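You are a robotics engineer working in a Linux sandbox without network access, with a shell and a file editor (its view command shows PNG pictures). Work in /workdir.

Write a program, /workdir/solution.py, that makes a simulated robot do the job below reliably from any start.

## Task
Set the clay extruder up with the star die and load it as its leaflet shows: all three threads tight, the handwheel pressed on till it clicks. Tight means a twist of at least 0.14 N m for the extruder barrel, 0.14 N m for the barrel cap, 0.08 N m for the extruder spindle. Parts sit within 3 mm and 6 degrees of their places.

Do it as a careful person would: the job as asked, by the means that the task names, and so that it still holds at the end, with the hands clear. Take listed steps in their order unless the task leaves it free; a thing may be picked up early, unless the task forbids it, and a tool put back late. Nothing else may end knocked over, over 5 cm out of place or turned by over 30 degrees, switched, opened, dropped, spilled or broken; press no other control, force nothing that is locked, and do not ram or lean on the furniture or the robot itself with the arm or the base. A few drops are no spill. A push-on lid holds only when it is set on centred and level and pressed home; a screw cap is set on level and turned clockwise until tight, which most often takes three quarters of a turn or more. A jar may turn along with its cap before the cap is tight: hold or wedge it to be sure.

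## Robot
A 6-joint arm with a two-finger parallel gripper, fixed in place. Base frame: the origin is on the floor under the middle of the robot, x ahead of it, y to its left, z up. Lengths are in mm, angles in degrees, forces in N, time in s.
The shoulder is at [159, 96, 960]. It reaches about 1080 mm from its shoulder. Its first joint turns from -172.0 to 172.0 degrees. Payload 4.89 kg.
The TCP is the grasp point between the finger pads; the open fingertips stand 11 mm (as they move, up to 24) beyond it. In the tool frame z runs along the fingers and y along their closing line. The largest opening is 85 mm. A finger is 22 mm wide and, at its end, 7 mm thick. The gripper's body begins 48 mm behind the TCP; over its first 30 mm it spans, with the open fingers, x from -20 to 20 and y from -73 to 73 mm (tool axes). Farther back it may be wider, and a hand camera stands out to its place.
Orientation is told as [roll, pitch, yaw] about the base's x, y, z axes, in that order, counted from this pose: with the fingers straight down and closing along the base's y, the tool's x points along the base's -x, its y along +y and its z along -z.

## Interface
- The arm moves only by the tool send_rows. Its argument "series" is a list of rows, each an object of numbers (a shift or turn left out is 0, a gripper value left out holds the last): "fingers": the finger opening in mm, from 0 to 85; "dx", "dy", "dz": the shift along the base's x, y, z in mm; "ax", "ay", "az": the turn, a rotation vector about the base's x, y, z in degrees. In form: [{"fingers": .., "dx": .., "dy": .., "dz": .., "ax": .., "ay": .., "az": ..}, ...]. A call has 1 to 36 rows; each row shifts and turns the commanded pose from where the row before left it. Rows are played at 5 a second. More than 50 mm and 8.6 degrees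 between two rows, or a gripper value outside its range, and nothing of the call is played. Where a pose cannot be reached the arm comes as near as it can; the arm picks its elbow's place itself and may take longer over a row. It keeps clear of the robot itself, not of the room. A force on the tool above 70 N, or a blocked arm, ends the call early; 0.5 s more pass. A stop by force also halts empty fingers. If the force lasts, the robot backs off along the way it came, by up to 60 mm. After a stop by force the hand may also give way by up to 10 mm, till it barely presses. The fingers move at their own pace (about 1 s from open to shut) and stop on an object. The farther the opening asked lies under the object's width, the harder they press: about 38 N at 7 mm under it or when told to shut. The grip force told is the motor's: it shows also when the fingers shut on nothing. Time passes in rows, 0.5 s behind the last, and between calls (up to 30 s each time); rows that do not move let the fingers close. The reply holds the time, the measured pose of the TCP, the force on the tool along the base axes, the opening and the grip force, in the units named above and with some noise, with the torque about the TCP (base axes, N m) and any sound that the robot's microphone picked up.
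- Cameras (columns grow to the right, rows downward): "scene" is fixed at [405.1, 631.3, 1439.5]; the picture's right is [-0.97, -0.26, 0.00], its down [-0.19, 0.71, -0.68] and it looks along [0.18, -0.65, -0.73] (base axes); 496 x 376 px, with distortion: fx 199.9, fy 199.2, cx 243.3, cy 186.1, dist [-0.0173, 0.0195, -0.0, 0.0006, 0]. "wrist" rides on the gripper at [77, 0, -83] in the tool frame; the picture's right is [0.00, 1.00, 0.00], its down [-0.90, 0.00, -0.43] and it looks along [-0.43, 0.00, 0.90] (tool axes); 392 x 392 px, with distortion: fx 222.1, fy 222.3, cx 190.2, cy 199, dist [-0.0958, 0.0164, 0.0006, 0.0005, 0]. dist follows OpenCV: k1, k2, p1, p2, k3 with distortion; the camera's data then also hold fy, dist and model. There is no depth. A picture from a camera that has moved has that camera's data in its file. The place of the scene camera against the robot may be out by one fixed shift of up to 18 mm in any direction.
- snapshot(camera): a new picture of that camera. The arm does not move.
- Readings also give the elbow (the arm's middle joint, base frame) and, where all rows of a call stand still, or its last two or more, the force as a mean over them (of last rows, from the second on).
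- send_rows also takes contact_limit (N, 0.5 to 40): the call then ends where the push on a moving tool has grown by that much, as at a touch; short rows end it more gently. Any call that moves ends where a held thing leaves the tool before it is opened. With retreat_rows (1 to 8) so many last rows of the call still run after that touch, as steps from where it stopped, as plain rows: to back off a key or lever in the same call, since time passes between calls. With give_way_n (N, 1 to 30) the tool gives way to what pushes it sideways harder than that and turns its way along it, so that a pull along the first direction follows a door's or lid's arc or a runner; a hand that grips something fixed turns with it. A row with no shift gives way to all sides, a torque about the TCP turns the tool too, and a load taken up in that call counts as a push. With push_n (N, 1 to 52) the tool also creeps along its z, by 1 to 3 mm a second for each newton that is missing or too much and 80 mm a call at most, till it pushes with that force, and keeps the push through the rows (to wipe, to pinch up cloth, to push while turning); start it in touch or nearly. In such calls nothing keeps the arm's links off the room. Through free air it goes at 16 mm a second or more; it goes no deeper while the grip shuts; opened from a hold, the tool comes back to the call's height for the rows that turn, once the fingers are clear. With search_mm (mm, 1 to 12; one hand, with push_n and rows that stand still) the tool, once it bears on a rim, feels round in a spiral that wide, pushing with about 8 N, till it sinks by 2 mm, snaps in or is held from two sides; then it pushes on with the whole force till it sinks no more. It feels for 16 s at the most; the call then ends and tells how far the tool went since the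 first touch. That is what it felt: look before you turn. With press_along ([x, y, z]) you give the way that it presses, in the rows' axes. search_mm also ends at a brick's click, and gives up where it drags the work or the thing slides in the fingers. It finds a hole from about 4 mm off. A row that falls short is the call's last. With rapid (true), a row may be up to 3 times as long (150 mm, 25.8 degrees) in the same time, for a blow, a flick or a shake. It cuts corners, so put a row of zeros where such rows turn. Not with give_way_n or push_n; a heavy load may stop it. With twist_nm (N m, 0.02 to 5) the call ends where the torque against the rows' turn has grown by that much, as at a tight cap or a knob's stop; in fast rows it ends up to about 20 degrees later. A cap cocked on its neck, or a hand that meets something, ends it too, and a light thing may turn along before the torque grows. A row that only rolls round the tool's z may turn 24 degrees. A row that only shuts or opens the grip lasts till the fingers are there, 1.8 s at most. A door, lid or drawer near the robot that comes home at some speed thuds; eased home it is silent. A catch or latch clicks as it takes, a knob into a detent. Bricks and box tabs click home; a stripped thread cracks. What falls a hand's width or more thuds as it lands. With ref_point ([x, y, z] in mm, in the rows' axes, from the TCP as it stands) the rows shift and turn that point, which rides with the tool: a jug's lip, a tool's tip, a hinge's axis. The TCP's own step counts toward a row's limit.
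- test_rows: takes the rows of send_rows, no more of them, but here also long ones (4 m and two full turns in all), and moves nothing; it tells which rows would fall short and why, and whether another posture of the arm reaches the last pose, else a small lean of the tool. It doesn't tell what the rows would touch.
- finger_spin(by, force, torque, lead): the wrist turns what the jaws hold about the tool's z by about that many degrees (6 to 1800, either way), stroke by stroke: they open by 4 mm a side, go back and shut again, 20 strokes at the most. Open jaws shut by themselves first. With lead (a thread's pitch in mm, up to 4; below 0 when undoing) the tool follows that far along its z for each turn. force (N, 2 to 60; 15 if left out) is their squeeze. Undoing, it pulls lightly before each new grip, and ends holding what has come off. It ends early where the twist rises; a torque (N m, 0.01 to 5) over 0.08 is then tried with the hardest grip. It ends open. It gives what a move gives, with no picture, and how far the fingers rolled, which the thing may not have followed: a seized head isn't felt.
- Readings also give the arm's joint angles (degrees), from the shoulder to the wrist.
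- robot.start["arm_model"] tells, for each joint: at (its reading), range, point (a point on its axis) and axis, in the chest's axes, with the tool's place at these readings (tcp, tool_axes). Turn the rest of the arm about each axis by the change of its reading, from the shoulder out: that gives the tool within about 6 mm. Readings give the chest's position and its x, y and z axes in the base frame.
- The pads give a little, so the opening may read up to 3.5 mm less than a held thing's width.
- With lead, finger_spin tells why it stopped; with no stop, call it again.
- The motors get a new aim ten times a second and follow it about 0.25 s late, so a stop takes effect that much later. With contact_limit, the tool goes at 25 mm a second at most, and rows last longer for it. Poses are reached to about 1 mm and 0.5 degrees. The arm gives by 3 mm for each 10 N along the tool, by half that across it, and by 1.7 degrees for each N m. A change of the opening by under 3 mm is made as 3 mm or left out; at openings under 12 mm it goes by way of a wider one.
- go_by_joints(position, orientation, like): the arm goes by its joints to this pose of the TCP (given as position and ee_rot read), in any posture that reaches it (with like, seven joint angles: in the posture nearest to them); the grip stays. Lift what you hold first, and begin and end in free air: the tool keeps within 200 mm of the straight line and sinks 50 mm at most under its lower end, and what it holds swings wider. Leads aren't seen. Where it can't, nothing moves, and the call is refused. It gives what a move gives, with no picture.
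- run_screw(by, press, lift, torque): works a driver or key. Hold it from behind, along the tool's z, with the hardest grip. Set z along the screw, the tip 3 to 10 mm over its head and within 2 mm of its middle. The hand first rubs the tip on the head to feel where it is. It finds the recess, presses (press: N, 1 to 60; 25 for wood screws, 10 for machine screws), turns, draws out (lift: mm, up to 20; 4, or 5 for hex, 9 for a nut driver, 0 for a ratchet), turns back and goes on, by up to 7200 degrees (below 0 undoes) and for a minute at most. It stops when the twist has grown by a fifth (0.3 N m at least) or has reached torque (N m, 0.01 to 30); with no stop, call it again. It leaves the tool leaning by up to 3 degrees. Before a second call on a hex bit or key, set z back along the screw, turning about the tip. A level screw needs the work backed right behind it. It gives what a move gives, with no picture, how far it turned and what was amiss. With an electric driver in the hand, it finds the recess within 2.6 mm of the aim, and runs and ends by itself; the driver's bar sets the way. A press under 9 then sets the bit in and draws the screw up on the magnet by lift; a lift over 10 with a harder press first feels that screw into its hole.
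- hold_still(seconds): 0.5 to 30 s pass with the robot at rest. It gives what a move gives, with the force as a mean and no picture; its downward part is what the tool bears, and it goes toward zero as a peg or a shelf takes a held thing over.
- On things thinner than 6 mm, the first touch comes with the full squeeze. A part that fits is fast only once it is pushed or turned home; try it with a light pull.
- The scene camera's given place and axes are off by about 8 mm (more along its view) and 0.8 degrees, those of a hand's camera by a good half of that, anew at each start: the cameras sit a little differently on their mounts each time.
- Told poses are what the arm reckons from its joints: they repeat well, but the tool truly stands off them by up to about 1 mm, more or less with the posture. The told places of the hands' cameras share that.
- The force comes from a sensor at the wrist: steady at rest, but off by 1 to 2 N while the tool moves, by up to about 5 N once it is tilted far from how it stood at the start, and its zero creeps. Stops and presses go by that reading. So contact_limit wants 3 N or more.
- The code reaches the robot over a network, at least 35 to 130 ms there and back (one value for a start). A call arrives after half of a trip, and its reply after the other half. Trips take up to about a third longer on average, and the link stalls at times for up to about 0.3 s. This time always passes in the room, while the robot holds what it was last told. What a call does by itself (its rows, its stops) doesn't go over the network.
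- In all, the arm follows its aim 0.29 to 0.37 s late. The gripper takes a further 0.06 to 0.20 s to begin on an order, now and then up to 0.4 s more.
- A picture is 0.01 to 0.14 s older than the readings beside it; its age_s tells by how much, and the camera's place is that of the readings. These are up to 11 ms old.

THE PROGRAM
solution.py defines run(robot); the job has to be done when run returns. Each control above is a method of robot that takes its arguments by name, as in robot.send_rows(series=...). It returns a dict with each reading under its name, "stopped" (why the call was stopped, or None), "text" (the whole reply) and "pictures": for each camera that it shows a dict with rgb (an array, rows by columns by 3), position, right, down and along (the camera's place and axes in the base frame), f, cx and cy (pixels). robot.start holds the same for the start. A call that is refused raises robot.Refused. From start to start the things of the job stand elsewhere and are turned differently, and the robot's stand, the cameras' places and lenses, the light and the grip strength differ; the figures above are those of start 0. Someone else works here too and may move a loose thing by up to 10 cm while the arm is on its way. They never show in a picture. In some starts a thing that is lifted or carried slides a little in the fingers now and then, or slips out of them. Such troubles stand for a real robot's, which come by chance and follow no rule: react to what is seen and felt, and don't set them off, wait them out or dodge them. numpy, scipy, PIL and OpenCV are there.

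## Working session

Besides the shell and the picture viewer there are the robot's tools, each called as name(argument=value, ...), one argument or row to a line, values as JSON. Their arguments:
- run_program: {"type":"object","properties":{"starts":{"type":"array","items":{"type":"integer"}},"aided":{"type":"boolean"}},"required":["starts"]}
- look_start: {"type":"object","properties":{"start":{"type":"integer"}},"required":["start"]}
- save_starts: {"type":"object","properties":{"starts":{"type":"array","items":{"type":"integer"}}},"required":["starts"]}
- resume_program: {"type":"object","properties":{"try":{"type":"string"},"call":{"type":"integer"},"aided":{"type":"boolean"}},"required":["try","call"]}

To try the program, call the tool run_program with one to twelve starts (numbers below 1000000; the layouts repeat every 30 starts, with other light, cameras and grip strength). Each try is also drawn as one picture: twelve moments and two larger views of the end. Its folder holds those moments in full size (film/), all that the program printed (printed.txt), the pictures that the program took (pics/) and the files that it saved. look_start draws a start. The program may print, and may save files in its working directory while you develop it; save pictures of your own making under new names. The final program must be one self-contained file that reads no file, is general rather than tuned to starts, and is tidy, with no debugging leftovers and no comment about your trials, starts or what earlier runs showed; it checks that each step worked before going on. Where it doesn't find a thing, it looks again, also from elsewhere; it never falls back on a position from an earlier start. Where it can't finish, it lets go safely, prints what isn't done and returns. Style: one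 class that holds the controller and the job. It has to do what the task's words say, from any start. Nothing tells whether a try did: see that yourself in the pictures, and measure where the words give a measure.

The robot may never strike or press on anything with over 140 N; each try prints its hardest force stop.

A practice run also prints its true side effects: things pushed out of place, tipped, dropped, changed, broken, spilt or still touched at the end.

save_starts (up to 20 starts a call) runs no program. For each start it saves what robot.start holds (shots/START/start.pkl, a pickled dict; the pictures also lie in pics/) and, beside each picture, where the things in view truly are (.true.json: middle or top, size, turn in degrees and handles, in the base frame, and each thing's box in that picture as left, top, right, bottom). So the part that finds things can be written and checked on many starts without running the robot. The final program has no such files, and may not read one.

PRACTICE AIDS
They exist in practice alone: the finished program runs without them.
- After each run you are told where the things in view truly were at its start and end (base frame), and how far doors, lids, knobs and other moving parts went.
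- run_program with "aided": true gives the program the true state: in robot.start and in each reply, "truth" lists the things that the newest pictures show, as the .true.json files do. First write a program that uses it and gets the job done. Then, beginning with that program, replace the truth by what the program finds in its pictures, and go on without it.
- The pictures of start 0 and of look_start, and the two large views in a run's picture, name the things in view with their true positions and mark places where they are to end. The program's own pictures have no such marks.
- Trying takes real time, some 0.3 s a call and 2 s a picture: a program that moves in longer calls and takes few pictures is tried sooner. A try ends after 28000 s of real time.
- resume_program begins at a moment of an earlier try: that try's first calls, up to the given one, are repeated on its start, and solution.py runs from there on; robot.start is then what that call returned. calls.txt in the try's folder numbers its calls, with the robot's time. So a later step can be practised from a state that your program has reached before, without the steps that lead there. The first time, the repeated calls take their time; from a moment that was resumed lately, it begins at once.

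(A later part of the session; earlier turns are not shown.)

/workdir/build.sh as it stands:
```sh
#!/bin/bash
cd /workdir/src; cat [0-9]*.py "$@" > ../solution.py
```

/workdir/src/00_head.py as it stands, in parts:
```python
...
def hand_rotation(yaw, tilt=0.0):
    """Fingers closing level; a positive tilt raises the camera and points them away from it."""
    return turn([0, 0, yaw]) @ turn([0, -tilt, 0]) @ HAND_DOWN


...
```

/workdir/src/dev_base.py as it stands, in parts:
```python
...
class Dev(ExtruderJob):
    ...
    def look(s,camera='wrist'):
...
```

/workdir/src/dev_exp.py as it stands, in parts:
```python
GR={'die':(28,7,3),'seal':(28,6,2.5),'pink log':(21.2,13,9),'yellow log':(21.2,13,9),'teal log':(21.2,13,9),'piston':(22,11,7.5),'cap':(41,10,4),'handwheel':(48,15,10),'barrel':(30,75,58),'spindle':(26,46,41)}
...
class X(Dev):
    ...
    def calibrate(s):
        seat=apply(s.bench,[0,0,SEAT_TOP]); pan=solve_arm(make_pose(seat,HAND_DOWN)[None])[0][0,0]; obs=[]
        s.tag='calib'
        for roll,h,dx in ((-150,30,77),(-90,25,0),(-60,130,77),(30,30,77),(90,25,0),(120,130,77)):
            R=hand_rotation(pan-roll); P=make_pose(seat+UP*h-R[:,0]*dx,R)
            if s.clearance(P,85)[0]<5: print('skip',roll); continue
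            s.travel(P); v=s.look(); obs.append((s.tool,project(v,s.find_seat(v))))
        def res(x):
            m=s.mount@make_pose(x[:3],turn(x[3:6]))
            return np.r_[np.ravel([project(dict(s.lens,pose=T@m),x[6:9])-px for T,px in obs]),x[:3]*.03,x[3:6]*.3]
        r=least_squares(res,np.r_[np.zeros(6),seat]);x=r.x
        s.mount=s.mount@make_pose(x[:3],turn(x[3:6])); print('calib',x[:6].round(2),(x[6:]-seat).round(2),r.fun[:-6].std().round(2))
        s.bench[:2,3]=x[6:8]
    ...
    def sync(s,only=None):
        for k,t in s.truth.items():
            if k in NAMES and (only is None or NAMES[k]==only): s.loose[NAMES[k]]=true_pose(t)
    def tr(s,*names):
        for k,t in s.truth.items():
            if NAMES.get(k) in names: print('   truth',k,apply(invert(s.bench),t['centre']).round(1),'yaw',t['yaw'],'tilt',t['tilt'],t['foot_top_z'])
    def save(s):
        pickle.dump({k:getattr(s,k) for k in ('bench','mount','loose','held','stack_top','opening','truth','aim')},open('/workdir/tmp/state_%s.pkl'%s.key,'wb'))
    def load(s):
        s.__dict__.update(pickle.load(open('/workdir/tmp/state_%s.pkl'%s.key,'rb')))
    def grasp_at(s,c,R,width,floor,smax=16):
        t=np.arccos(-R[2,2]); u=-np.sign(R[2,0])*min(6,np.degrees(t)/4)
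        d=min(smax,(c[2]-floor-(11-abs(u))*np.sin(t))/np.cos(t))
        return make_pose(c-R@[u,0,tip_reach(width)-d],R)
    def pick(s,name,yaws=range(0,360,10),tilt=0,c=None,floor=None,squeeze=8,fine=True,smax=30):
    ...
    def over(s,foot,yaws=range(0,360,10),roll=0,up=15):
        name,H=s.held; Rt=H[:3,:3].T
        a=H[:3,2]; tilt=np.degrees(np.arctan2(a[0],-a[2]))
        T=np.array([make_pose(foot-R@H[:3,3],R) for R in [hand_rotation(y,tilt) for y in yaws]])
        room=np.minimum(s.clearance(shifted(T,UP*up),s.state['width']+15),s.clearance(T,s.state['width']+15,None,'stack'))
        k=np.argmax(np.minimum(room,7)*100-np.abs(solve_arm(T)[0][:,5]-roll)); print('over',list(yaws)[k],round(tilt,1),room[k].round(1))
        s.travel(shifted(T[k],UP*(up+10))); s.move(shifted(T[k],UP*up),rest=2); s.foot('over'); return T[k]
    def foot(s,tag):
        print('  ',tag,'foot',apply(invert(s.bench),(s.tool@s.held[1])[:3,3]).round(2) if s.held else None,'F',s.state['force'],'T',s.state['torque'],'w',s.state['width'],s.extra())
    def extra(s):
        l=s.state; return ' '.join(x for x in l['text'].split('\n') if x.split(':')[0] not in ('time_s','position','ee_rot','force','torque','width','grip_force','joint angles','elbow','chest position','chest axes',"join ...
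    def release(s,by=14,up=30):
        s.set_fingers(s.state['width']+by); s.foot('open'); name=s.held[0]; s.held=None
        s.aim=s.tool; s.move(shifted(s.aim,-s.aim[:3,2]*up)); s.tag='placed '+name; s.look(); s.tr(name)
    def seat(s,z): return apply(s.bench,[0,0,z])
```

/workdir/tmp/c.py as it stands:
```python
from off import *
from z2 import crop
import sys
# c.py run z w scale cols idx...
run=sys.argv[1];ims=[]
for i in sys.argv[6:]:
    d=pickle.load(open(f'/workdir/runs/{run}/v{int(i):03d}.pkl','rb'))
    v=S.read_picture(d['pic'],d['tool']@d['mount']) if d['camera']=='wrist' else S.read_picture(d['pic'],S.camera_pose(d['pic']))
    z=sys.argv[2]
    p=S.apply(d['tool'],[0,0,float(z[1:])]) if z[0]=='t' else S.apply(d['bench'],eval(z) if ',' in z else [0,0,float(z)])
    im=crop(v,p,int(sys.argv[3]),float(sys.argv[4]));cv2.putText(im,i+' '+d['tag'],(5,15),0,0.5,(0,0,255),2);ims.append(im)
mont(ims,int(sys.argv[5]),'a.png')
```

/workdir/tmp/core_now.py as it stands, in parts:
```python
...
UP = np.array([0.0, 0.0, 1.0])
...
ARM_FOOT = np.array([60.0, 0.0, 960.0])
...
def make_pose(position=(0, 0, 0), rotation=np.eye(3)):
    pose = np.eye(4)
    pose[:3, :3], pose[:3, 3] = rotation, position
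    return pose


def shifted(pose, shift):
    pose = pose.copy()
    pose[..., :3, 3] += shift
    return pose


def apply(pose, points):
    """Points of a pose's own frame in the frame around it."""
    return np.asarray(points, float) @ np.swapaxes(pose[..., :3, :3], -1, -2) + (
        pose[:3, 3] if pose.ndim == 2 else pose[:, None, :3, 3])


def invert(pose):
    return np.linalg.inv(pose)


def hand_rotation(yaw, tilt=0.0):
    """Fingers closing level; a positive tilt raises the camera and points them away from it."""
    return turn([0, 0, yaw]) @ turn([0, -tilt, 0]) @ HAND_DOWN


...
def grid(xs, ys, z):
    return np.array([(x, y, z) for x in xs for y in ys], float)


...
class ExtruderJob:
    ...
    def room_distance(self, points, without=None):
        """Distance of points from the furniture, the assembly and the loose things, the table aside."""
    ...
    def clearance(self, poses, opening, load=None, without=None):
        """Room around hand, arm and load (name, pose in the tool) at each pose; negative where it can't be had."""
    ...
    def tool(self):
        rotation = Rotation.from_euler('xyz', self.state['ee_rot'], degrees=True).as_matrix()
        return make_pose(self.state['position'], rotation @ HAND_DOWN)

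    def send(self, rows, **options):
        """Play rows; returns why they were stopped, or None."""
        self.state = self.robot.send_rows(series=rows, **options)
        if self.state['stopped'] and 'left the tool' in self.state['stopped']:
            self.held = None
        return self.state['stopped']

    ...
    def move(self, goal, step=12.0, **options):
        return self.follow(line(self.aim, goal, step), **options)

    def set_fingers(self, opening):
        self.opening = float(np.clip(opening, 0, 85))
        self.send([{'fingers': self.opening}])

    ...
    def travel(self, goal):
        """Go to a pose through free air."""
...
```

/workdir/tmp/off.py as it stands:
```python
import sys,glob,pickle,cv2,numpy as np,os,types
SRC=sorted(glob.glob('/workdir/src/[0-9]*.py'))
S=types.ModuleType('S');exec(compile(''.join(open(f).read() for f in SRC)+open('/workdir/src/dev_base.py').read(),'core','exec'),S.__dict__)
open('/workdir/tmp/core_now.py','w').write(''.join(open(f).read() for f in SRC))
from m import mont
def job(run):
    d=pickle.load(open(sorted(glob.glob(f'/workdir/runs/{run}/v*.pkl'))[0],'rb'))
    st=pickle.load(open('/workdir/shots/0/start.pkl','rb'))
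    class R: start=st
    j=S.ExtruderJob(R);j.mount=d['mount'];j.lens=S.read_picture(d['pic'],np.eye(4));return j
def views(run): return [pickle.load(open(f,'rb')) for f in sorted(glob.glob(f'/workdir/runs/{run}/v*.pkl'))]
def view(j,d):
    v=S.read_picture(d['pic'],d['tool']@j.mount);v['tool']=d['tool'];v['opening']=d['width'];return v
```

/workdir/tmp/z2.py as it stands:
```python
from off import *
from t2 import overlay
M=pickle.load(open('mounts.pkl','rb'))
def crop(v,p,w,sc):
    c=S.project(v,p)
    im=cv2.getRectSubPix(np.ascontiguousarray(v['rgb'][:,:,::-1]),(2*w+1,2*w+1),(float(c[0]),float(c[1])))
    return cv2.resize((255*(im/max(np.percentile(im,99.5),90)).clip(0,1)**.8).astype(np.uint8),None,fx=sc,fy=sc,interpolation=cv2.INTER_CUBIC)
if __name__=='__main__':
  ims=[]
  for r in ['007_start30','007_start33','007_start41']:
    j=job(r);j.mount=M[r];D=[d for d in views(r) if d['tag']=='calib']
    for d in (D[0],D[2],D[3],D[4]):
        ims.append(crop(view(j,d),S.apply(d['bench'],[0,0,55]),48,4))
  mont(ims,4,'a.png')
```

View /workdir/tmp/a.png

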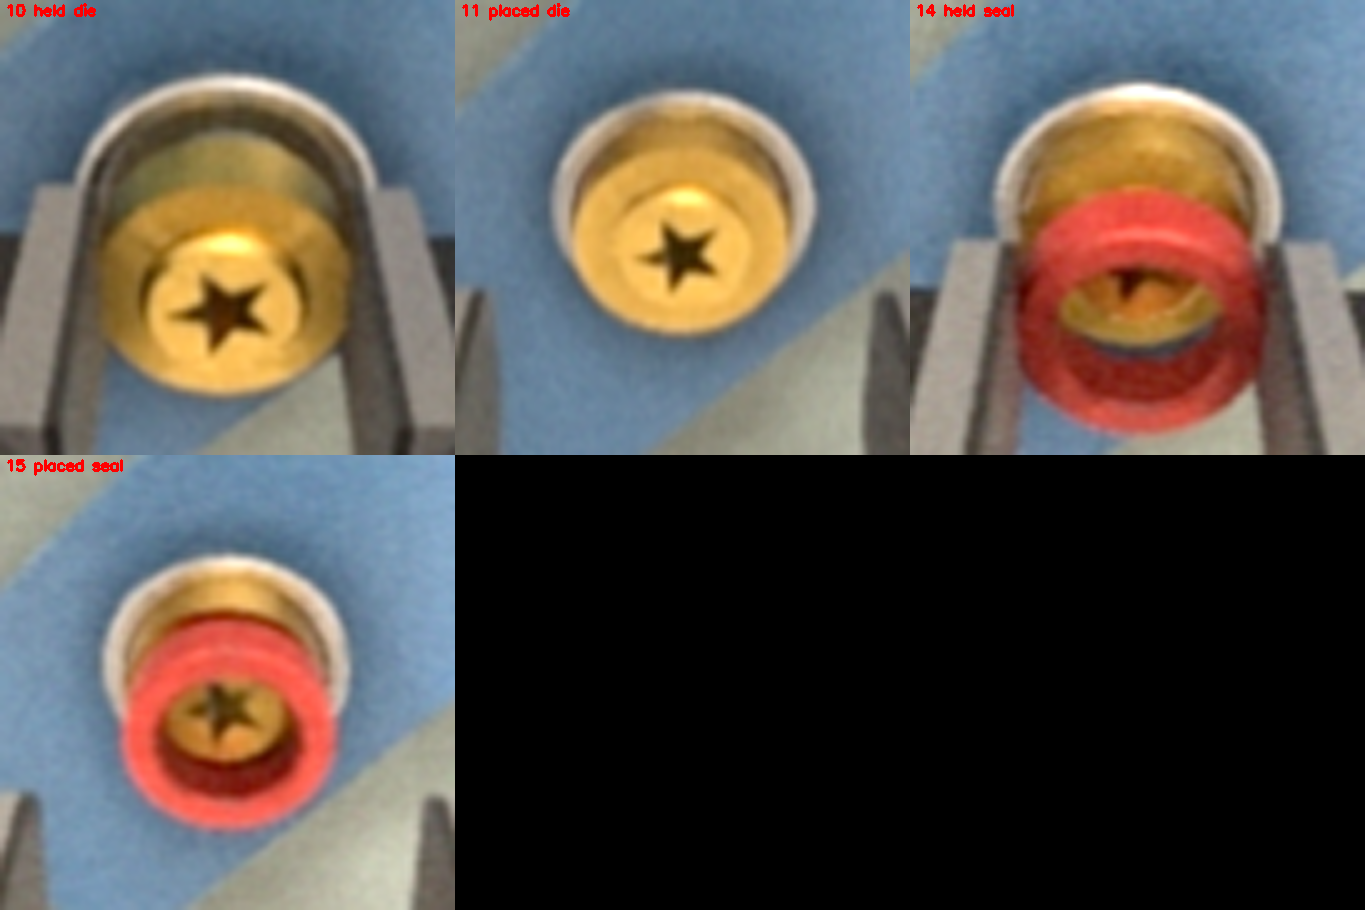

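```bash
cd /workdir/src; sed -i 's/t=np.arccos(-R\[2,2\])/t=np.arccos(min(1,-R[2,2]))/; s/x\[:3\]\*.03,x\[3:6\]\*.3\]/x[:3]*.03,x[3:6]*.3,x[8]-seat[2]]/; s/r.fun\[:-6\]/r.fun[:-7]/' dev_exp.py
sed -i '1i np.set_printoptions(suppress=True,linewidth=200)' dev_exp.py
cat > exp.py <<'E'
def run(robot):
    j=X(robot); j.key='a'; j.load()
    R=j.aim[:3,:3]; P=make_pose(j.seat(65))
    g=j.grasp_at(j.seat(71),R,28,740+68.5); j.move(g,4,rest=3); j.set_fingers(20)
    j.held=('seal',invert(j.tool)@P); j.held[1][1,3]=0; j.foot('grip')
    for dx,dy in ((0,0),(0,-1),(0,-2),(0,-3),(1.5,-0.7),(-1.5,-0.7)):
        j.move(shifted(g,[dx,dy,3]),2,rest=2); j.move(shifted(g,[dx,dy,-4]),0.5,contact_limit=5); j.foot('down %s %s'%(dx,dy))
    j.move(shifted(g,[0,-.7,1]),2,rest=2)
    j.send([{}]*5,push_n=10,search_mm=3); j.foot('search'); j.aim=j.tool
    j.release()
E
../build.sh dev_base.py dev_exp.py exp.py
```

```text
(no output)
```

resume_program(
  try="008_start30",
  call=46,
  aided=true,
)

```text
start 30: the program ran to its end; ended at 130 s after 19 calls; force stops 0; side effects: none; picture: runs/009_start30/film.png
truly, at the start (base frame, mm): star die middle [530.0, 135.0, 746.0], turned 60.0 degrees; nylon seal middle [760.0, 329.0, 744.0], turned 124.0 degrees; pink clay log middle [687.0, 229.0, 748.0], turned 117.0 degrees; yellow clay log middle [626.0, 260.0, 748.0], turned -90.0 degrees; teal clay log middle [731.0, 199.0, 748.0], turned -142.0 degrees; white piston middle [962.0, 121.0, 747.0], turned -86.0 degrees; extruder barrel middle [818.0, 141.0, 760.0], turned -94.0 degrees; barrel cap middle [558.0, 240.0, 750.0], turned 177.0 degrees; extruder spindle middle [619.0, 60.0, 753.0], turned 103.0 degrees; red handwheel middle [909.0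, 75.0, 750.0], turned 156.0 degrees; green lid middle [405.0, 234.0, 746.0], turned -45.0 degrees; red lid middle [354.0, 286.0, 746.0], turned -45.0 degrees; hair die middle [663.0, 359.0, 746.0], turned -45.0 degrees; ribbon die middle [747.0, 274.0, 746.0], turned -45.0 degrees; clay tub strip middle [355.0, 390.0, 755.0], turned -45.0 degrees; purple lid middle [302.0, 337.0, 746.0], turned -45.0 degrees
truly, at the end (base frame, mm): star die middle [698.0, 133.0, 799.0], turned 67.0 degrees; nylon seal middle [697.0, 133.0, 808.0], turned 173.0 degrees; pink clay log middle [687.0, 229.0, 748.0], turned 117.0 degrees; yellow clay log middle [626.0, 260.0, 748.0], turned -90.0 degrees; teal clay log middle [731.0, 199.0, 748.0], turned -142.0 degrees; white piston middle [962.0, 121.0, 747.0], turned -86.0 degrees; extruder barrel middle [818.0, 141.0, 760.0], turned -94.0 degrees; barrel cap middle [558.0, 240.0, 750.0], turned 177.0 degrees; extruder spindle middle [619.0, 60.0, 753.0], turned 103.0 degrees; red handwheel middle [909.0, 75.0, 750.0], turned 156.0 degrees; spindle block middle [811.0, 33.0, 758.0], turned -45.0 degrees; ribbon die middle [747.0, 274.0, 746.0], turned -45.0 degrees; hair die middle [663.0, 359.0, 746.0], turned -45.0 degrees; green lid middle [405.0, 234.0, 746.0], turned -45.0 degrees; extruder leaflet middle [955.0, 344.0, 873.0], turned -46.0 degrees; wooden tray middle [546.0, 447.0, 752.0], turned -45.0 degrees
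   grip foot [-0.03  0.03 65.  ] F [0.0, -0.1, 0.1] T [0.0, -0.01, 0.02] w 27.5 mean force: [-0.11, -0.13, 0.2]
   down 0 0 foot [ 0.04  0.1  64.9 ] F [-0.1, -0.5, 0.0] T [0.08, -0.03, 0.01] w 27.5 stopped in row 13: the force on the tool changed by as much as was asked; the commanded pose now lies on the row's line, as far along as the tool got
   down 0 -1 foot [ 0.89 -0.61 65.  ] F [0.4, -0.2, 0.4] T [0.06, 0.07, 0.01] w 27.5 stopped in row 13: the force on the tool changed by as much as was asked; the commanded pose now lies on the row's line, as far along as the tool got
   down 0 -2 foot [ 1.67 -0.39 65.2 ] F [0.4, 0.4, -0.9] T [0.0, 0.1, -0.01] w 27.5 stopped in row 11: the force on the tool changed by as much as was asked; the commanded pose now lies on the row's line, as far along as the tool got
   down 0 -3 foot [ 2.87 -2.02 66.  ] F [0.5, 0.2, -0.1] T [-0.05, 0.06, 0.02] w 27.5 stopped in row 10: the force on the tool changed by as much as was asked; the commanded pose now lies on the row's line, as far along as the tool got
   down 1.5 -0.7 foot [ 2.3   0.67 66.2 ] F [0.6, 0.1, 0.1] T [-0.01, 0.06, 0.01] w 27.5 stopped in row 11: the force on the tool changed by as much as was asked; the commanded pose now lies on the row's line, as far along as the tool got
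   down -1.5 -0.7 foot [-0.17 -0.82 64.9 ] F [0.0, -0.1, 0.1] T [0.01, -0.02, 0.01] w 27.5 stopped in row 12: the force on the tool changed by as much as was asked; the commanded pose now lies on the row's line, as far along as the tool got
   search foot [-2.08 -0.2  63.12] F [1.7, -0.7, 1.1] T [-0.1, 0.01, 0.0] w 27.5 mean force: [-0.12, 0.3, 7.43] the tool went since the first touch: [-2.1, 2.7, -1.4] stopped in row 5: it sank and bears again, or is held from two sides; the commanded pose is now the measured one
   open foot [-2.01 -0.27 63.02] F [0.3, 0.4, 0.3] T [-0.05, 0.04, -0.01] w 41.5 mean force: [0.49, 0.38, 0.6]
   truth nylon seal [-1.6  0.  68. ] yaw 173.0 tilt 0 [803.0, 812.0]
```

```bash
cd /workdir/src; cat > exp.py <<'E'
def run(robot):
    j=X(robot); j.key='a'; j.load()
    R=j.aim[:3,:3]; P=make_pose(j.seat(65))
    g=j.grasp_at(j.seat(71),R,28,740+68.5); j.move(g,4,rest=3); j.set_fingers(20)
    j.held=('seal',invert(j.tool)@P); j.held[1][1,3]=0; j.foot('grip')
    for dz in (0.7,1.4,2.1,2.8,3.5,4.2,5,6,7,8):
        j.move(shifted(g,[0,0,-dz]),1,rest=3); j.foot('down %s'%dz)
    j.move(shifted(g,[0,0,-2]),1,rest=3); j.foot('relax')
    j.release()
    j.move(shifted(j.aim,-R[:,0]*77),rest=3); j.look()
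E
../build.sh dev_base.py dev_exp.py exp.py; cd ../tmp; python3 c.py 009_start30 62 45 5 3 1; cp a.png b.png
```

```text
(no output)
```

resume_program(
  try="008_start30",
  call=46,
  aided=true,
)

```text
start 30: the program ran to its end; ended at 114 s after 18 calls; force stops 0; side effects: none; picture: runs/010_start30/film.png
truly, at the start (base frame, mm): star die middle [530.0, 135.0, 746.0], turned 60.0 degrees; nylon seal middle [760.0, 329.0, 744.0], turned 124.0 degrees; pink clay log middle [687.0, 229.0, 748.0], turned 117.0 degrees; yellow clay log middle [626.0, 260.0, 748.0], turned -90.0 degrees; teal clay log middle [731.0, 199.0, 748.0], turned -142.0 degrees; white piston middle [962.0, 121.0, 747.0], turned -86.0 degrees; extruder barrel middle [818.0, 141.0, 760.0], turned -94.0 degrees; barrel cap middle [558.0, 240.0, 750.0], turned 177.0 degrees; extruder spindle middle [619.0, 60.0, 753.0], turned 103.0 degrees; red handwheel middle [909.0, 75.0, 750.0], turned 156.0 degrees; green lid middle [405.0, 234.0, 746.0], turned -45.0 degrees; red lid middle [354.0, 286.0, 746.0], turned -45.0 degrees; hair die middle [663.0, 359.0, 746.0], turned -45.0 degrees; ribbon die middle [747.0, 274.0, 746.0], turned -45.0 degrees; clay tub strip middle [355.0, 390.0, 755.0], turned -45.0 degrees; purple lid middle [302.0, 337.0, 746.0], turned -45.0 degrees
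truly, at the end (base frame, mm): star die middle [698.0, 132.0, 799.0], turned 59.0 degrees; nylon seal middle [699.0, 132.0, 808.0], turned 173.0 degrees; pink clay log middle [687.0, 229.0, 748.0], turned 117.0 degrees; yellow clay log middle [626.0, 260.0, 748.0], turned -90.0 degrees; teal clay log middle [731.0, 199.0, 748.0], turned -142.0 degrees; white piston middle [962.0, 121.0, 747.0], turned -86.0 degrees; extruder barrel middle [818.0, 141.0, 760.0], turned -94.0 degrees; barrel cap middle [558.0, 240.0, 750.0], turned 177.0 degrees; extruder spindle middle [619.0, 60.0, 753.0], turned 103.0 degrees; red handwheel middle [909.0, 75.0, 750.0], turned 156.0 degrees; spindle block middle [811.0, 33.0, 758.0], turned -45.0 degrees; ribbon die middle [747.0, 274.0, 746.0], turned -45.0 degrees; extruder leaflet middle [955.0, 344.0, 873.0], turned -46.0 degrees; hair die middle [663.0, 359.0, 746.0], turned -45.0 degrees; green lid middle [405.0, 234.0, 746.0], turned -45.0 degrees; wooden tray middle [546.0, 447.0, 752.0], turned -45.0 degrees
   grip foot [-0.17  0.17 65.  ] F [0.0, -0.1, 0.1] T [0.0, -0.01, 0.02] w 27.5 mean force: [-0.11, -0.13, 0.2]
   down 0.7 foot [-0.17  0.17 65.  ] F [-0.3, -0.3, 2.6] T [0.04, 0.0, 0.0] w 27.5 mean force: [-0.48, -0.1, 2.65]
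   down 1.4 foot [-0.17  0.17 65.  ] F [-1.2, -0.1, 4.9] T [0.0, -0.02, 0.04] w 27.5 mean force: [-0.96, -0.08, 4.55]
   down 2.1 foot [-0.17  0.17 65.  ] F [-1.2, 0.2, 5.1] T [-0.04, -0.02, 0.03] w 27.5 mean force: [-1.1, -0.11, 4.9]
   down 2.8 foot [-0.07  0.28 64.8 ] F [-1.4, -0.1, 6.5] T [0.0, 0.0, 0.01] w 27.5 mean force: [-1.45, -0.03, 6.6]
   down 3.5 foot [-0.07  0.21 64.8 ] F [-2.1, -0.1, 9.2] T [-0.02, 0.05, 0.0] w 27.5 mean force: [-2.18, -0.03, 8.85]
   down 4.2 foot [-0.07  0.21 64.8 ] F [-2.1, -0.3, 9.0] T [0.0, 0.05, -0.01] w 27.5 mean force: [-2.24, -0.11, 9.17]
   down 5 foot [-0.14  0.14 64.7 ] F [-3.0, 0.0, 11.3] T [-0.04, 0.05, -0.01] w 27.5 mean force: [-2.81, -0.05, 11.31]
   down 6 foot [-0.07  0.07 64.5 ] F [-3.3, -0.1, 13.1] T [-0.05, 0.09, -0.01] w 27.5 mean force: [-3.34, -0.04, 13.22]
   down 7 foot [ 0.21 -0.14 64.1 ] F [-3.5, -0.4, 14.9] T [-0.06, 0.11, -0.01] w 27.5 mean force: [-3.75, -0.08, 14.8]
   down 8 foot [ 0.39 -0.18 63.7 ] F [-3.9, -0.2, 14.9] T [-0.05, 0.04, -0.01] w 27.5 mean force: [-3.83, -0.12, 14.94]
   relax foot [ 0.36 -0.15 63.7 ] F [-0.7, -0.2, 2.5] T [0.03, -0.09, 0.01] w 27.5 mean force: [-0.66, -0.07, 2.63]
   open foot [ 0.57  0.06 63.  ] F [-0.2, 0.6, -0.4] T [-0.08, -0.03, 0.02] w 41.5 mean force: [-0.29, 0.25, 0.31]
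   truth nylon seal [ 0.5  0.7 68. ] yaw 173.0 tilt 3 [803.0, 814.0]
```

```bash
cd /workdir/src; cat > exp.py <<'E'
def run(robot):
    j=X(robot); j.key='a'; j.load()
    R=j.aim[:3,:3]; P=make_pose(j.seat(65))
    g=j.grasp_at(j.seat(71),R,28,740+68.5); j.move(g,4,rest=3); j.set_fingers(20)
    j.held=('seal',invert(j.tool)@P); j.held[1][1,3]=0; j.foot('grip')
    tw=[{'az':a} for a in (8,8,-8,-8,-8,-8,8,8,0,0)]
    def st(tag):
        print(tag,((j.tool@j.held[1])[:3,3]-j.seat(0)).round(1),j.state['ee_rot'],j.state['force'],j.state['time_s'],(j.state['stopped'] or '')[:50])
    for dx,dy in ((-.7,0),(0.5,0),(-2,0),(-.7,1.3),(-.7,-1.3),(1.3,0),(-.7,2.2)):
      print(dx,dy)
      for m,rows,o in (('plain',[{}]*6,dict(push_n=10)),('give',[{}]*10,dict(push_n=10,give_way_n=1)),('twist',tw,dict(push_n=10))):
        j.aim=j.tool; j.move(shifted(j.aim,UP*5),3,rest=0); j.move(shifted(g,[dx,dy,5]),3,rest=0); j.move(shifted(g,[dx,dy,1.5]),2,rest=2)
        a=((j.tool@j.held[1])[:2,3]-j.seat(0)[:2]).round(1)
        j.send(rows,**o); st('   %s %s'%(m,a))
    j.release()
E
../build.sh dev_base.py dev_exp.py exp.py
```

```text
(no output)
```

resume_program(
  try="008_start30",
  call=46,
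  aided=true,
)

```text
start 30: the program ran to its end; ended at 227 s after 89 calls; force stops 0; side effects: none; picture: runs/011_start30/film.png
truly, at the start (base frame, mm): star die middle [530.0, 135.0, 746.0], turned 60.0 degrees; nylon seal middle [760.0, 329.0, 744.0], turned 124.0 degrees; pink clay log middle [687.0, 229.0, 748.0], turned 117.0 degrees; yellow clay log middle [626.0, 260.0, 748.0], turned -90.0 degrees; teal clay log middle [731.0, 199.0, 748.0], turned -142.0 degrees; white piston middle [962.0, 121.0, 747.0], turned -86.0 degrees; extruder barrel middle [818.0, 141.0, 760.0], turned -94.0 degrees; barrel cap middle [558.0, 240.0, 750.0], turned 177.0 degrees; extruder spindle middle [619.0, 60.0, 753.0], turned 103.0 degrees; red handwheel middle [909.0, 75.0, 750.0], turned 156.0 degrees; green lid middle [405.0, 234.0, 746.0], turned -45.0 degrees; red lid middle [354.0, 286.0, 746.0], turned -45.0 degrees; hair die middle [663.0, 359.0, 746.0], turned -45.0 degrees; ribbon die middle [747.0, 274.0, 746.0], turned -45.0 degrees; clay tub strip middle [355.0, 390.0, 755.0], turned -45.0 degrees; purple lid middle [302.0, 337.0, 746.0], turned -45.0 degrees
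truly, at the end (base frame, mm): star die middle [698.0, 133.0, 799.0], turned 31.0 degrees; nylon seal middle [699.0, 133.0, 808.0], turned 171.0 degrees; pink clay log middle [687.0, 229.0, 748.0], turned 117.0 degrees; yellow clay log middle [626.0, 260.0, 748.0], turned -90.0 degrees; teal clay log middle [731.0, 199.0, 748.0], turned -142.0 degrees; white piston middle [962.0, 121.0, 747.0], turned -86.0 degrees; extruder barrel middle [818.0, 141.0, 760.0], turned -94.0 degrees; barrel cap middle [558.0, 240.0, 750.0], turned 177.0 degrees; extruder spindle middle [619.0, 60.0, 753.0], turned 103.0 degrees; red handwheel middle [909.0, 75.0, 750.0], turned 156.0 degrees; spindle block middle [811.0, 33.0, 758.0], turned -45.0 degrees; ribbon die middle [747.0, 274.0, 746.0], turned -45.0 degrees; hair die middle [663.0, 359.0, 746.0], turned -45.0 degrees; extruder leaflet middle [955.0, 344.0, 873.0], turned -46.0 degrees; green lid middle [405.0, 234.0, 746.0], turned -45.0 degrees; wooden tray middle [546.0, 447.0, 752.0], turned -45.0 degrees
   grip foot [-0.17  0.17 65.  ] F [0.0, -0.1, 0.1] T [0.0, -0.01, 0.02] w 27.5 mean force: [-0.11, -0.13, 0.2]
-0.7 0
   plain [0.1 0. ] [ 0.2  0.1 64.5] [-0.1, -0.1, 0.1] [-1.8, -0.5, 10.1] 94.8 
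   give [0.2 0.1] [-0.5 -0.4 63.2] [-0.1, -0.3, 0.1] [0.6, -1.0, 8.3] 101.4 
   twist [-1.4  0.5] [-0.3  0.2 62.6] [0.1, -0.2, 0.2] [-1.0, 0.8, 10.9] 108.0 
0.5 0
   plain [ 0.6 -0.2] [ 0.3 -0.2 64. ] [-0.1, 0.4, 0.3] [-0.6, -1.1, 9.5] 113.7 
   give [0.9 0.7] [ 0.4  0.1 63.9] [-0.2, 0.0, -0.2] [-0.4, -0.7, 10.4] 120.4 
   twist [ 0.4 -0. ] [ 0.5  0.  62.4] [0.2, 0.1, 0.1] [-4.5, 0.4, 12.1] 126.9 
-2 0
   plain [-1.8 -0.1] [-1.   0.2 62.3] [-0.1, -0.1, 0.2] [-0.2, -1.6, 10.4] 132.9 
   give [-2.1 -0.2] [-1.4 -0.1 62.4] [0.0, -0.1, 0.2] [0.4, -1.2, 9.5] 139.4 
   twist [-1.6 -0.6] [-1.6 -0.  61.9] [0.1, 0.0, -0.1] [-0.1, -1.3, 9.8] 146.5 
-0.7 1.3
   plain [-1.1  1.3] [-1.   1.1 63.2] [0.0, 0.0, -0.2] [-1.9, -0.6, 9.6] 152.4 
   give [-0.1  1.5] [-0.5  0.9 63.2] [-0.3, 0.2, 0.4] [-0.4, -0.6, 11.3] 159.0 
   twist [-0.9  1.2] [ 0.1  1.  61.3] [0.1, -0.3, 0.1] [-0.2, -1.4, 9.3] 165.6 
-0.7 -1.3
   plain [-1.  -0.4] [-0.8 -0.3 62.7] [0.2, 0.2, 0.1] [-2.2, 2.6, 11.0] 171.7 
   give [-0.3 -1.1] [-0.6 -0.8 62.7] [0.2, 0.0, 0.2] [-2.7, -0.6, 10.6] 178.2 
   twist [-0.6 -1.2] [-0.3 -0.8 61. ] [0.1, -0.3, 0.0] [-0.3, -0.5, 10.5] 184.8 
1.3 0
   plain [ 1.  -0.6] [ 1.  -0.6 62.6] [-0.2, 0.1, 0.1] [-2.1, -1.0, 11.0] 190.7 
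   give [2.5 0.1] [ 2.5  0.1 63.7] [-0.2, 0.2, 0.1] [0.8, -1.3, 10.1] 197.3 
   twist [1.1 0.1] [ 0.5 -0.1 61.4] [0.0, 0.2, 0.2] [-4.6, -1.8, 9.1] 203.8 
-0.7 2.2
   plain [0.8 2.2] [ 1.2  2.2 63.8] [-0.4, -0.3, 0.2] [-1.9, 0.0, 10.1] 209.8 
   give [-0.4  2. ] [-1.1  1.1 61.3] [0.0, -0.1, -0.2] [-1.0, -1.8, 8.7] 216.4 
   twist [-0.4  1.8] [ 0.2  0.8 61. ] [-0.1, -0.1, 0.0] [-2.5, -4.7, 9.8] 223.2 
   open foot [-0.56  0.7  61.  ] F [0.2, 0.0, -0.7] T [0.0, 0.03, 0.0] w 41.5 mean force: [0.11, -0.15, -0.77]
   truth nylon seal [-0.2  1.4 68. ] yaw 171.0 tilt 0 [803.0, 812.0]
```

```bash
cd /workdir/src; cat >> dev_exp.py <<'E'
    def settle(s,goal,tol=0.45):
        for _ in range(4):
            e=goal[:3,3]-s.tool[:3,3]; e[2]=0
            if np.linalg.norm(e)<tol: break
            s.move(shifted(s.aim,e+UP*(0.8 if _%2==0 else -0.8)),rest=2)
        print('   settle',_,(goal[:3,3]-s.tool[:3,3]).round(2))
    def st(s,tag,r=None):
        if r is not None: s.state=r
        print('  ',tag,'tcp',apply(invert(s.bench),s.tool[:3,3]).round(1),'foot',apply(invert(s.bench),(s.tool@s.held[1])[:3,3]).round(1) if s.held else '',s.state['ee_rot'],'F',s.state['force'],'T',s.state['torque'],'w',s.state['width'],'g',s.state['grip_force'],'t',s.state['time_s'],s.extra())
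    def pick_lying(s,name,c,alpha):
        P=s.loose[name]; yaw=np.degrees(np.arctan2(P[1,2],P[0,2])); w=GR[name][0]; best=None
        for y,t in ((yaw+180,alpha),(yaw,-alpha)):
            g=s.grasp_at(apply(P,[0,0,c]),hand_rotation(y,t),w,742,16)
            room=s.clearance([g,shifted(g,UP*40)],w+20,None,name).min(); print('  option',round(y),t,room.round(1))
            if best is None or room>best[0]: best=room,g
        g=best[1]; s.set_fingers(w+20); s.tag=name; s.travel(shifted(g,UP*45)); s.look(); s.sync(name)
        if np.linalg.norm(P-s.loose[name])>4: print('moved'); return s.pick_lying(name,c,alpha)
        s.move(shifted(g,UP*12)); s.move(g,3,contact_limit=6,rest=2); s.set_fingers(w-12); s.st('grip')
        H=invert(s.tool)@P; H[1,3]=0; s.held=(name,H); del s.loose[name]
        s.move(shifted(s.aim,UP*50),8); s.tag='held '+name; s.look(); s.tr(name); s.st('lifted')
E
cat > exp.py <<'E'
def run(robot):
    j=X(robot); j.key='a'; j.load(); j.aim=j.tool; j.key='b'
    j.pick_lying('barrel',48,45)
    T=j.over(apply(j.bench,[-30,-130,0]),up=10); j.look(); j.tr('barrel')
    j.move(shifted(T,-UP*5),0.8,contact_limit=4); j.st('down')
    j.release(20,60); j.sync('barrel'); j.save()
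    j.pick('barrel',squeeze=12)
    T=j.over(j.seat(55),up=25); j.settle(T); j.look(); j.key='c'; j.save()
E
../build.sh dev_base.py dev_exp.py exp.py; tail -3 ../runs/011_start30/calls.txt
```

```text
133 224.8 s send_rows
134 226.3 s send_rows
135 226.5 s snapshot
```

resume_program(
  try="011_start30",
  call=135,
  aided=true,
)

```text
start 30: the program crashed; ended at 249 s after 9 calls; force stops 1, the hardest at 78 N; side effects: press barrel is still touched; picture: runs/012_start30/film.png
truly, at the start (base frame, mm): star die middle [530.0, 135.0, 746.0], turned 60.0 degrees; nylon seal middle [760.0, 329.0, 744.0], turned 124.0 degrees; pink clay log middle [687.0, 229.0, 748.0], turned 117.0 degrees; yellow clay log middle [626.0, 260.0, 748.0], turned -90.0 degrees; teal clay log middle [731.0, 199.0, 748.0], turned -142.0 degrees; white piston middle [962.0, 121.0, 747.0], turned -86.0 degrees; extruder barrel middle [818.0, 141.0, 760.0], turned -94.0 degrees; barrel cap middle [558.0, 240.0, 750.0], turned 177.0 degrees; extruder spindle middle [619.0, 60.0, 753.0], turned 103.0 degrees; red handwheel middle [909.0, 75.0, 750.0], turned 156.0 degrees; green lid middle [405.0, 234.0, 746.0], turned -45.0 degrees; red lid middle [354.0, 286.0, 746.0], turned -45.0 degrees; hair die middle [663.0, 359.0, 746.0], turned -45.0 degrees; ribbon die middle [747.0, 274.0, 746.0], turned -45.0 degrees; clay tub strip middle [355.0, 390.0, 755.0], turned -45.0 degrees; purple lid middle [302.0, 337.0, 746.0], turned -45.0 degrees
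truly, at the end (base frame, mm): star die middle [698.0, 133.0, 799.0], turned 31.0 degrees; nylon seal middle [699.0, 133.0, 808.0], turned 171.0 degrees; pink clay log middle [687.0, 229.0, 748.0], turned 117.0 degrees; yellow clay log middle [626.0, 260.0, 748.0], turned -90.0 degrees; teal clay log middle [731.0, 199.0, 748.0], turned -142.0 degrees; white piston middle [962.0, 121.0, 747.0], turned -86.0 degrees; extruder barrel middle [631.0, 54.0, 780.0], turned 3.0 degrees; barrel cap middle [558.0, 240.0, 750.0], turned 177.0 degrees; extruder spindle middle [620.0, 60.0, 753.0], turned 13.0 degrees; red handwheel middle [909.0, 75.0, 750.0], turned 156.0 degrees; spindle block middle [811.0, 33.0, 758.0], turned -45.0 degrees; ribbon die middle [747.0, 274.0, 746.0], turned -45.0 degrees; green lid middle [405.0, 234.0, 746.0], turned -45.0 degrees; hair die middle [663.0, 359.0, 746.0], turned -45.0 degrees; red lid middle [354.0, 286.0, 746.0], turned -45.0 degrees; wooden tray middle [546.0, 447.0, 752.0], turned -45.0 degrees
  option 86 45 -16.1
  option -94 -45 -3.2
   grip tcp [81.4 88.3 30.3] foot  [0.2, 45.1, -94.0] F [-1.2, -0.3, -1.1] T [0.24, -0.11, -0.15] w 30.8 g 39.0 t 238.7 mean force: [-0.83, -0.36, -1.55]
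   truth extruder barrel [78.3 91.3 70. ] yaw -93.0 tilt 96 [783.0, 837.0]
   lifted tcp [81.1 88.1 79.8] foot [ 49.1 125.2  74.2] [0.2, 45.1, -94.0] F [0.1, -0.4, -3.2] T [0.27, 0.0, -0.06] w 30.8 g 38.7 t 241.1 
over 350 -50.9 -86.9
Traceback (most recent call last):
  File "solution.py", line 668, in run
    T=j.over(apply(j.bench,[-30,-130,0]),up=10); j.look(); j.tr('barrel')
  File "solution.py", line 636, in over
    s.travel(shifted(T[k],UP*(up+10))); s.move(shifted(T[k],UP*up),rest=2); s.foot('over'); return T[k]
    ~~~~~~~~^^^^^^^^^^^^^^^^^^^^^^^^^^
  File "solution.py", line 486, in travel
    raise RuntimeError(stopped)
RuntimeError: stopped in row 35: the force on the tool passed its limit at 78 N (the readings are from after the stop); the commanded pose is now the measured one
```

```bash
cd /workdir/src; cat >> dev_exp.py <<'E'
    def free_spot(s):
        G=apply(s.bench,grid(range(-220,240,15),range(-160,180,15),0))
        room=np.minimum(s.room_distance(G+UP*5),75)
        r=np.linalg.norm(G[:,:2]-ARM_FOOT[:2],axis=1)
        k=np.argmax(room-0.1*np.abs(r-600)); print('spot',apply(invert(s.bench),G[k]),room[k]); return G[k]
E
sed -i 's/T=j.over(apply(j.bench,\[-30,-130,0\]),up=10)/T=j.over(j.free_spot(),up=10)/' exp.py; ../build.sh dev_base.py dev_exp.py exp.py
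```

```text
(no output)
```

resume_program(
  try="011_start30",
  call=135,
  aided=true,
)

```text
start 30: the program crashed; ended at 241 s after 8 calls; force stops 0; side effects: press barrel is still touched; picture: runs/013_start30/film.png
truly, at the start (base frame, mm): star die middle [530.0, 135.0, 746.0], turned 60.0 degrees; nylon seal middle [760.0, 329.0, 744.0], turned 124.0 degrees; pink clay log middle [687.0, 229.0, 748.0], turned 117.0 degrees; yellow clay log middle [626.0, 260.0, 748.0], turned -90.0 degrees; teal clay log middle [731.0, 199.0, 748.0], turned -142.0 degrees; white piston middle [962.0, 121.0, 747.0], turned -86.0 degrees; extruder barrel middle [818.0, 141.0, 760.0], turned -94.0 degrees; barrel cap middle [558.0, 240.0, 750.0], turned 177.0 degrees; extruder spindle middle [619.0, 60.0, 753.0], turned 103.0 degrees; red handwheel middle [909.0, 75.0, 750.0], turned 156.0 degrees; green lid middle [405.0, 234.0, 746.0], turned -45.0 degrees; red lid middle [354.0, 286.0, 746.0], turned -45.0 degrees; hair die middle [663.0, 359.0, 746.0], turned -45.0 degrees; ribbon die middle [747.0, 274.0, 746.0], turned -45.0 degrees; clay tub strip middle [355.0, 390.0, 755.0], turned -45.0 degrees; purple lid middle [302.0, 337.0, 746.0], turned -45.0 degrees
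truly, at the end (base frame, mm): star die middle [698.0, 133.0, 799.0], turned 31.0 degrees; nylon seal middle [699.0, 133.0, 808.0], turned 171.0 degrees; pink clay log middle [687.0, 229.0, 748.0], turned 117.0 degrees; yellow clay log middle [626.0, 260.0, 748.0], turned -90.0 degrees; teal clay log middle [731.0, 199.0, 748.0], turned -142.0 degrees; white piston middle [962.0, 121.0, 747.0], turned -86.0 degrees; extruder barrel middle [818.0, 141.0, 809.0], turned -96.0 degrees; barrel cap middle [558.0, 240.0, 750.0], turned 177.0 degrees; extruder spindle middle [619.0, 60.0, 753.0], turned 103.0 degrees; red handwheel middle [909.0, 75.0, 750.0], turned 156.0 degrees; spindle block middle [811.0, 33.0, 758.0], turned -45.0 degrees; ribbon die middle [747.0, 274.0, 746.0], turned -45.0 degrees; extruder leaflet middle [955.0, 344.0, 873.0], turned -46.0 degrees; hair die middle [663.0, 359.0, 746.0], turned -45.0 degrees; wooden tray middle [546.0, 447.0, 752.0], turned -45.0 degrees; green lid middle [405.0, 234.0, 746.0], turned -45.0 degrees
  option 86 45 -16.1
  option -94 -45 -3.2
   grip tcp [81.4 87.7 30.2] foot  [0.3, 45.0, -93.8] F [-0.8, -0.7, -1.8] T [0.27, -0.07, -0.13] w 30.8 g 38.7 t 238.6 mean force: [-0.76, -0.41, -1.59]
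   truth extruder barrel [78.3 91.3 69. ] yaw -96.0 tilt 96 [782.0, 837.0]
   lifted tcp [81.1 87.6 79.2] foot [ 48.7 125.   73.7] [0.3, 45.0, -93.8] F [-0.1, -0.9, -2.8] T [0.3, -0.01, -0.07] w 30.8 g 39.2 t 241.0 
spot [ 110. -160.    0.] 75.0
over 350 -51.0 -88.1
Traceback (most recent call last):
  File "solution.py", line 673, in run
    T=j.over(j.free_spot(),up=10); j.look(); j.tr('barrel')
  File "solution.py", line 636, in over
    s.travel(shifted(T[k],UP*(up+10))); s.move(shifted(T[k],UP*up),rest=2); s.foot('over'); return T[k]
    ~~~~~~~~^^^^^^^^^^^^^^^^^^^^^^^^^^
  File "solution.py", line 484, in travel
    stopped = self.follow(self.route(goal, 30.0 if self.held else 42.0), rest=2)
                          ~~~~~~~~~~^^^^^^^^^^^^^^^^^^^^^^^^^^^^^^^^^^^
  File "solution.py", line 480, in route
    raise RuntimeError('no free way for the arm')
RuntimeError: no free way for the arm
```

```bash
cd /workdir/src; sed -i 's/np.arctan2(a\[0\],-a\[2\])/np.arctan2(-a[0],-a[2])/' dev_exp.py; sed -i 's/a positive tilt raises the camera and points them away from it/a positive tilt lowers the camera and points them away from it/' 00_head.py
sed -i "s/print('over',list(yaws)\[k\],round(tilt,1),room\[k\].round(1))/&; assert room[k]>-3/" dev_exp.py; ../build.sh dev_base.py dev_exp.py exp.py
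```

```text
(no output)
```

resume_program(
  try="011_start30",
  call=135,
  aided=true,
)

```text
start 30: the program ran to its end; ended at 282 s after 28 calls; force stops 0; side effects: press barrel is still touched; picture: runs/014_start30/film.png
truly, at the start (base frame, mm): star die middle [530.0, 135.0, 746.0], turned 60.0 degrees; nylon seal middle [760.0, 329.0, 744.0], turned 124.0 degrees; pink clay log middle [687.0, 229.0, 748.0], turned 117.0 degrees; yellow clay log middle [626.0, 260.0, 748.0], turned -90.0 degrees; teal clay log middle [731.0, 199.0, 748.0], turned -142.0 degrees; white piston middle [962.0, 121.0, 747.0], turned -86.0 degrees; extruder barrel middle [818.0, 141.0, 760.0], turned -94.0 degrees; barrel cap middle [558.0, 240.0, 750.0], turned 177.0 degrees; extruder spindle middle [619.0, 60.0, 753.0], turned 103.0 degrees; red handwheel middle [909.0, 75.0, 750.0], turned 156.0 degrees; green lid middle [405.0, 234.0, 746.0], turned -45.0 degrees; red lid middle [354.0, 286.0, 746.0], turned -45.0 degrees; hair die middle [663.0, 359.0, 746.0], turned -45.0 degrees; ribbon die middle [747.0, 274.0, 746.0], turned -45.0 degrees; clay tub strip middle [355.0, 390.0, 755.0], turned -45.0 degrees; purple lid middle [302.0, 337.0, 746.0], turned -45.0 degrees
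truly, at the end (base frame, mm): star die middle [698.0, 133.0, 799.0], turned 31.0 degrees; nylon seal middle [699.0, 133.0, 808.0], turned 171.0 degrees; pink clay log middle [687.0, 229.0, 748.0], turned 117.0 degrees; yellow clay log middle [626.0, 260.0, 748.0], turned -90.0 degrees; teal clay log middle [731.0, 199.0, 748.0], turned -142.0 degrees; white piston middle [962.0, 121.0, 747.0], turned -86.0 degrees; extruder barrel middle [699.0, 133.0, 866.0], turned 180.0 degrees; barrel cap middle [558.0, 240.0, 750.0], turned 177.0 degrees; extruder spindle middle [619.0, 60.0, 753.0], turned 103.0 degrees; red handwheel middle [909.0, 75.0, 750.0], turned 156.0 degrees; spindle block middle [811.0, 33.0, 758.0], turned -45.0 degrees; ribbon die middle [747.0, 274.0, 746.0], turned -45.0 degrees; hair die middle [663.0, 359.0, 746.0], turned -45.0 degrees; extruder leaflet middle [955.0, 344.0, 873.0], turned -46.0 degrees; green lid middle [405.0, 234.0, 746.0], turned -45.0 degrees; wooden tray middle [546.0, 447.0, 752.0], turned -45.0 degrees
  option 86 45 -16.1
  option -94 -45 -3.2
   grip tcp [81.4 87.7 29.8] foot  [0.3, 45.0, -93.8] F [-0.7, -0.6, -1.8] T [0.24, -0.06, -0.13] w 30.8 g 38.7 t 238.6 mean force: [-0.7, -0.29, -1.56]
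   truth extruder barrel [78.3 91.3 70. ] yaw -96.0 tilt 96 [782.0, 837.0]
   lifted tcp [81.1 87.8 79.2] foot [ 48.7 125.1  74.1] [0.3, 45.0, -93.8] F [0.0, -0.8, -2.6] T [0.26, -0.01, -0.06] w 30.8 g 39.2 t 241.0 
spot [ 110. -160.    0.] 75.0
over 340 51.0 38.0
   over foot [ 110.28 -159.87    9.54] F [1.0, -1.5, -1.0] T [0.12, 0.02, 0.15] w 30.8 mean force: [1.24, -1.54, -0.94]
   truth extruder barrel [ 110.1 -159.8   55. ] yaw 160.0 tilt 0 [750.0, 840.0]
   down tcp [ 100.9 -163.9   48.3] foot [ 110.2 -159.5   -0.4] [0.0, -51.0, -19.9] F [2.0, -1.7, 0.9] T [0.21, 0.2, 0.14] w 30.8 g 38.8 t 254.4 stopped in row 16: the force on the tool changed by as much as was asked; the commanded pose now lies on the row's line, as far along as the tool got
   open foot [ 110.22 -159.53   -0.36] F [1.7, -1.4, 0.6] T [0.14, 0.17, 0.13] w 51.2 mean force: [1.91, -1.58, 0.65]
   truth extruder barrel [ 109.4 -159.1   45. ] yaw 160.0 tilt 0 [740.0, 830.0]
pick barrel 340 57.5
  fit [-0.69 -0.66]
   grip t 272.7 p [661.7, -58.7, 822.6] e [0.0, -0.1, -19.9] F [0.5, 0.3, -0.4] T [-0.04, 0.07, 0.03] w 31.5 g 38.6 stop None | mean force: [0.4, 0.21, -0.54]
  held [-0.41  0.   82.6 ]
over 0 0.1 63.8
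   over foot [-0.47 -0.57 80.5 ] F [0.7, -0.3, -1.7] T [0.03, 0.08, 0.03] w 31.5 mean force: [0.71, -0.34, -2.0]
   settle 1 [  0.04  -0.24 -26.2 ]
```

```bash
cd /workdir/src; cat > exp.py <<'E'
def run(robot):
    j=X(robot); j.key='c'; j.load(); j.st('start')
    j.move(shifted(j.aim,-UP*40),1.2,contact_limit=4); j.st('down'); j.look(); j.tr('barrel','seal','die')
    j.send([{}]*5,push_n=8); j.st('push')
    for k in range(4):
        s=j.send([{'az':-10}]*4+[{}]*2,push_n=8,twist_nm=0.2); j.st('turn')
        if s: break
    j.look(); j.tr('barrel','seal','die')
    j.st('spin',robot.finger_spin(by=720,force=30,torque=0.2,lead=1.5))
    j.look(); j.tr('barrel','seal','die')
E
../build.sh dev_base.py dev_exp.py exp.py; tail -1 ../runs/014_start30/calls.txt
```

```text
163 281.6 s snapshot
```

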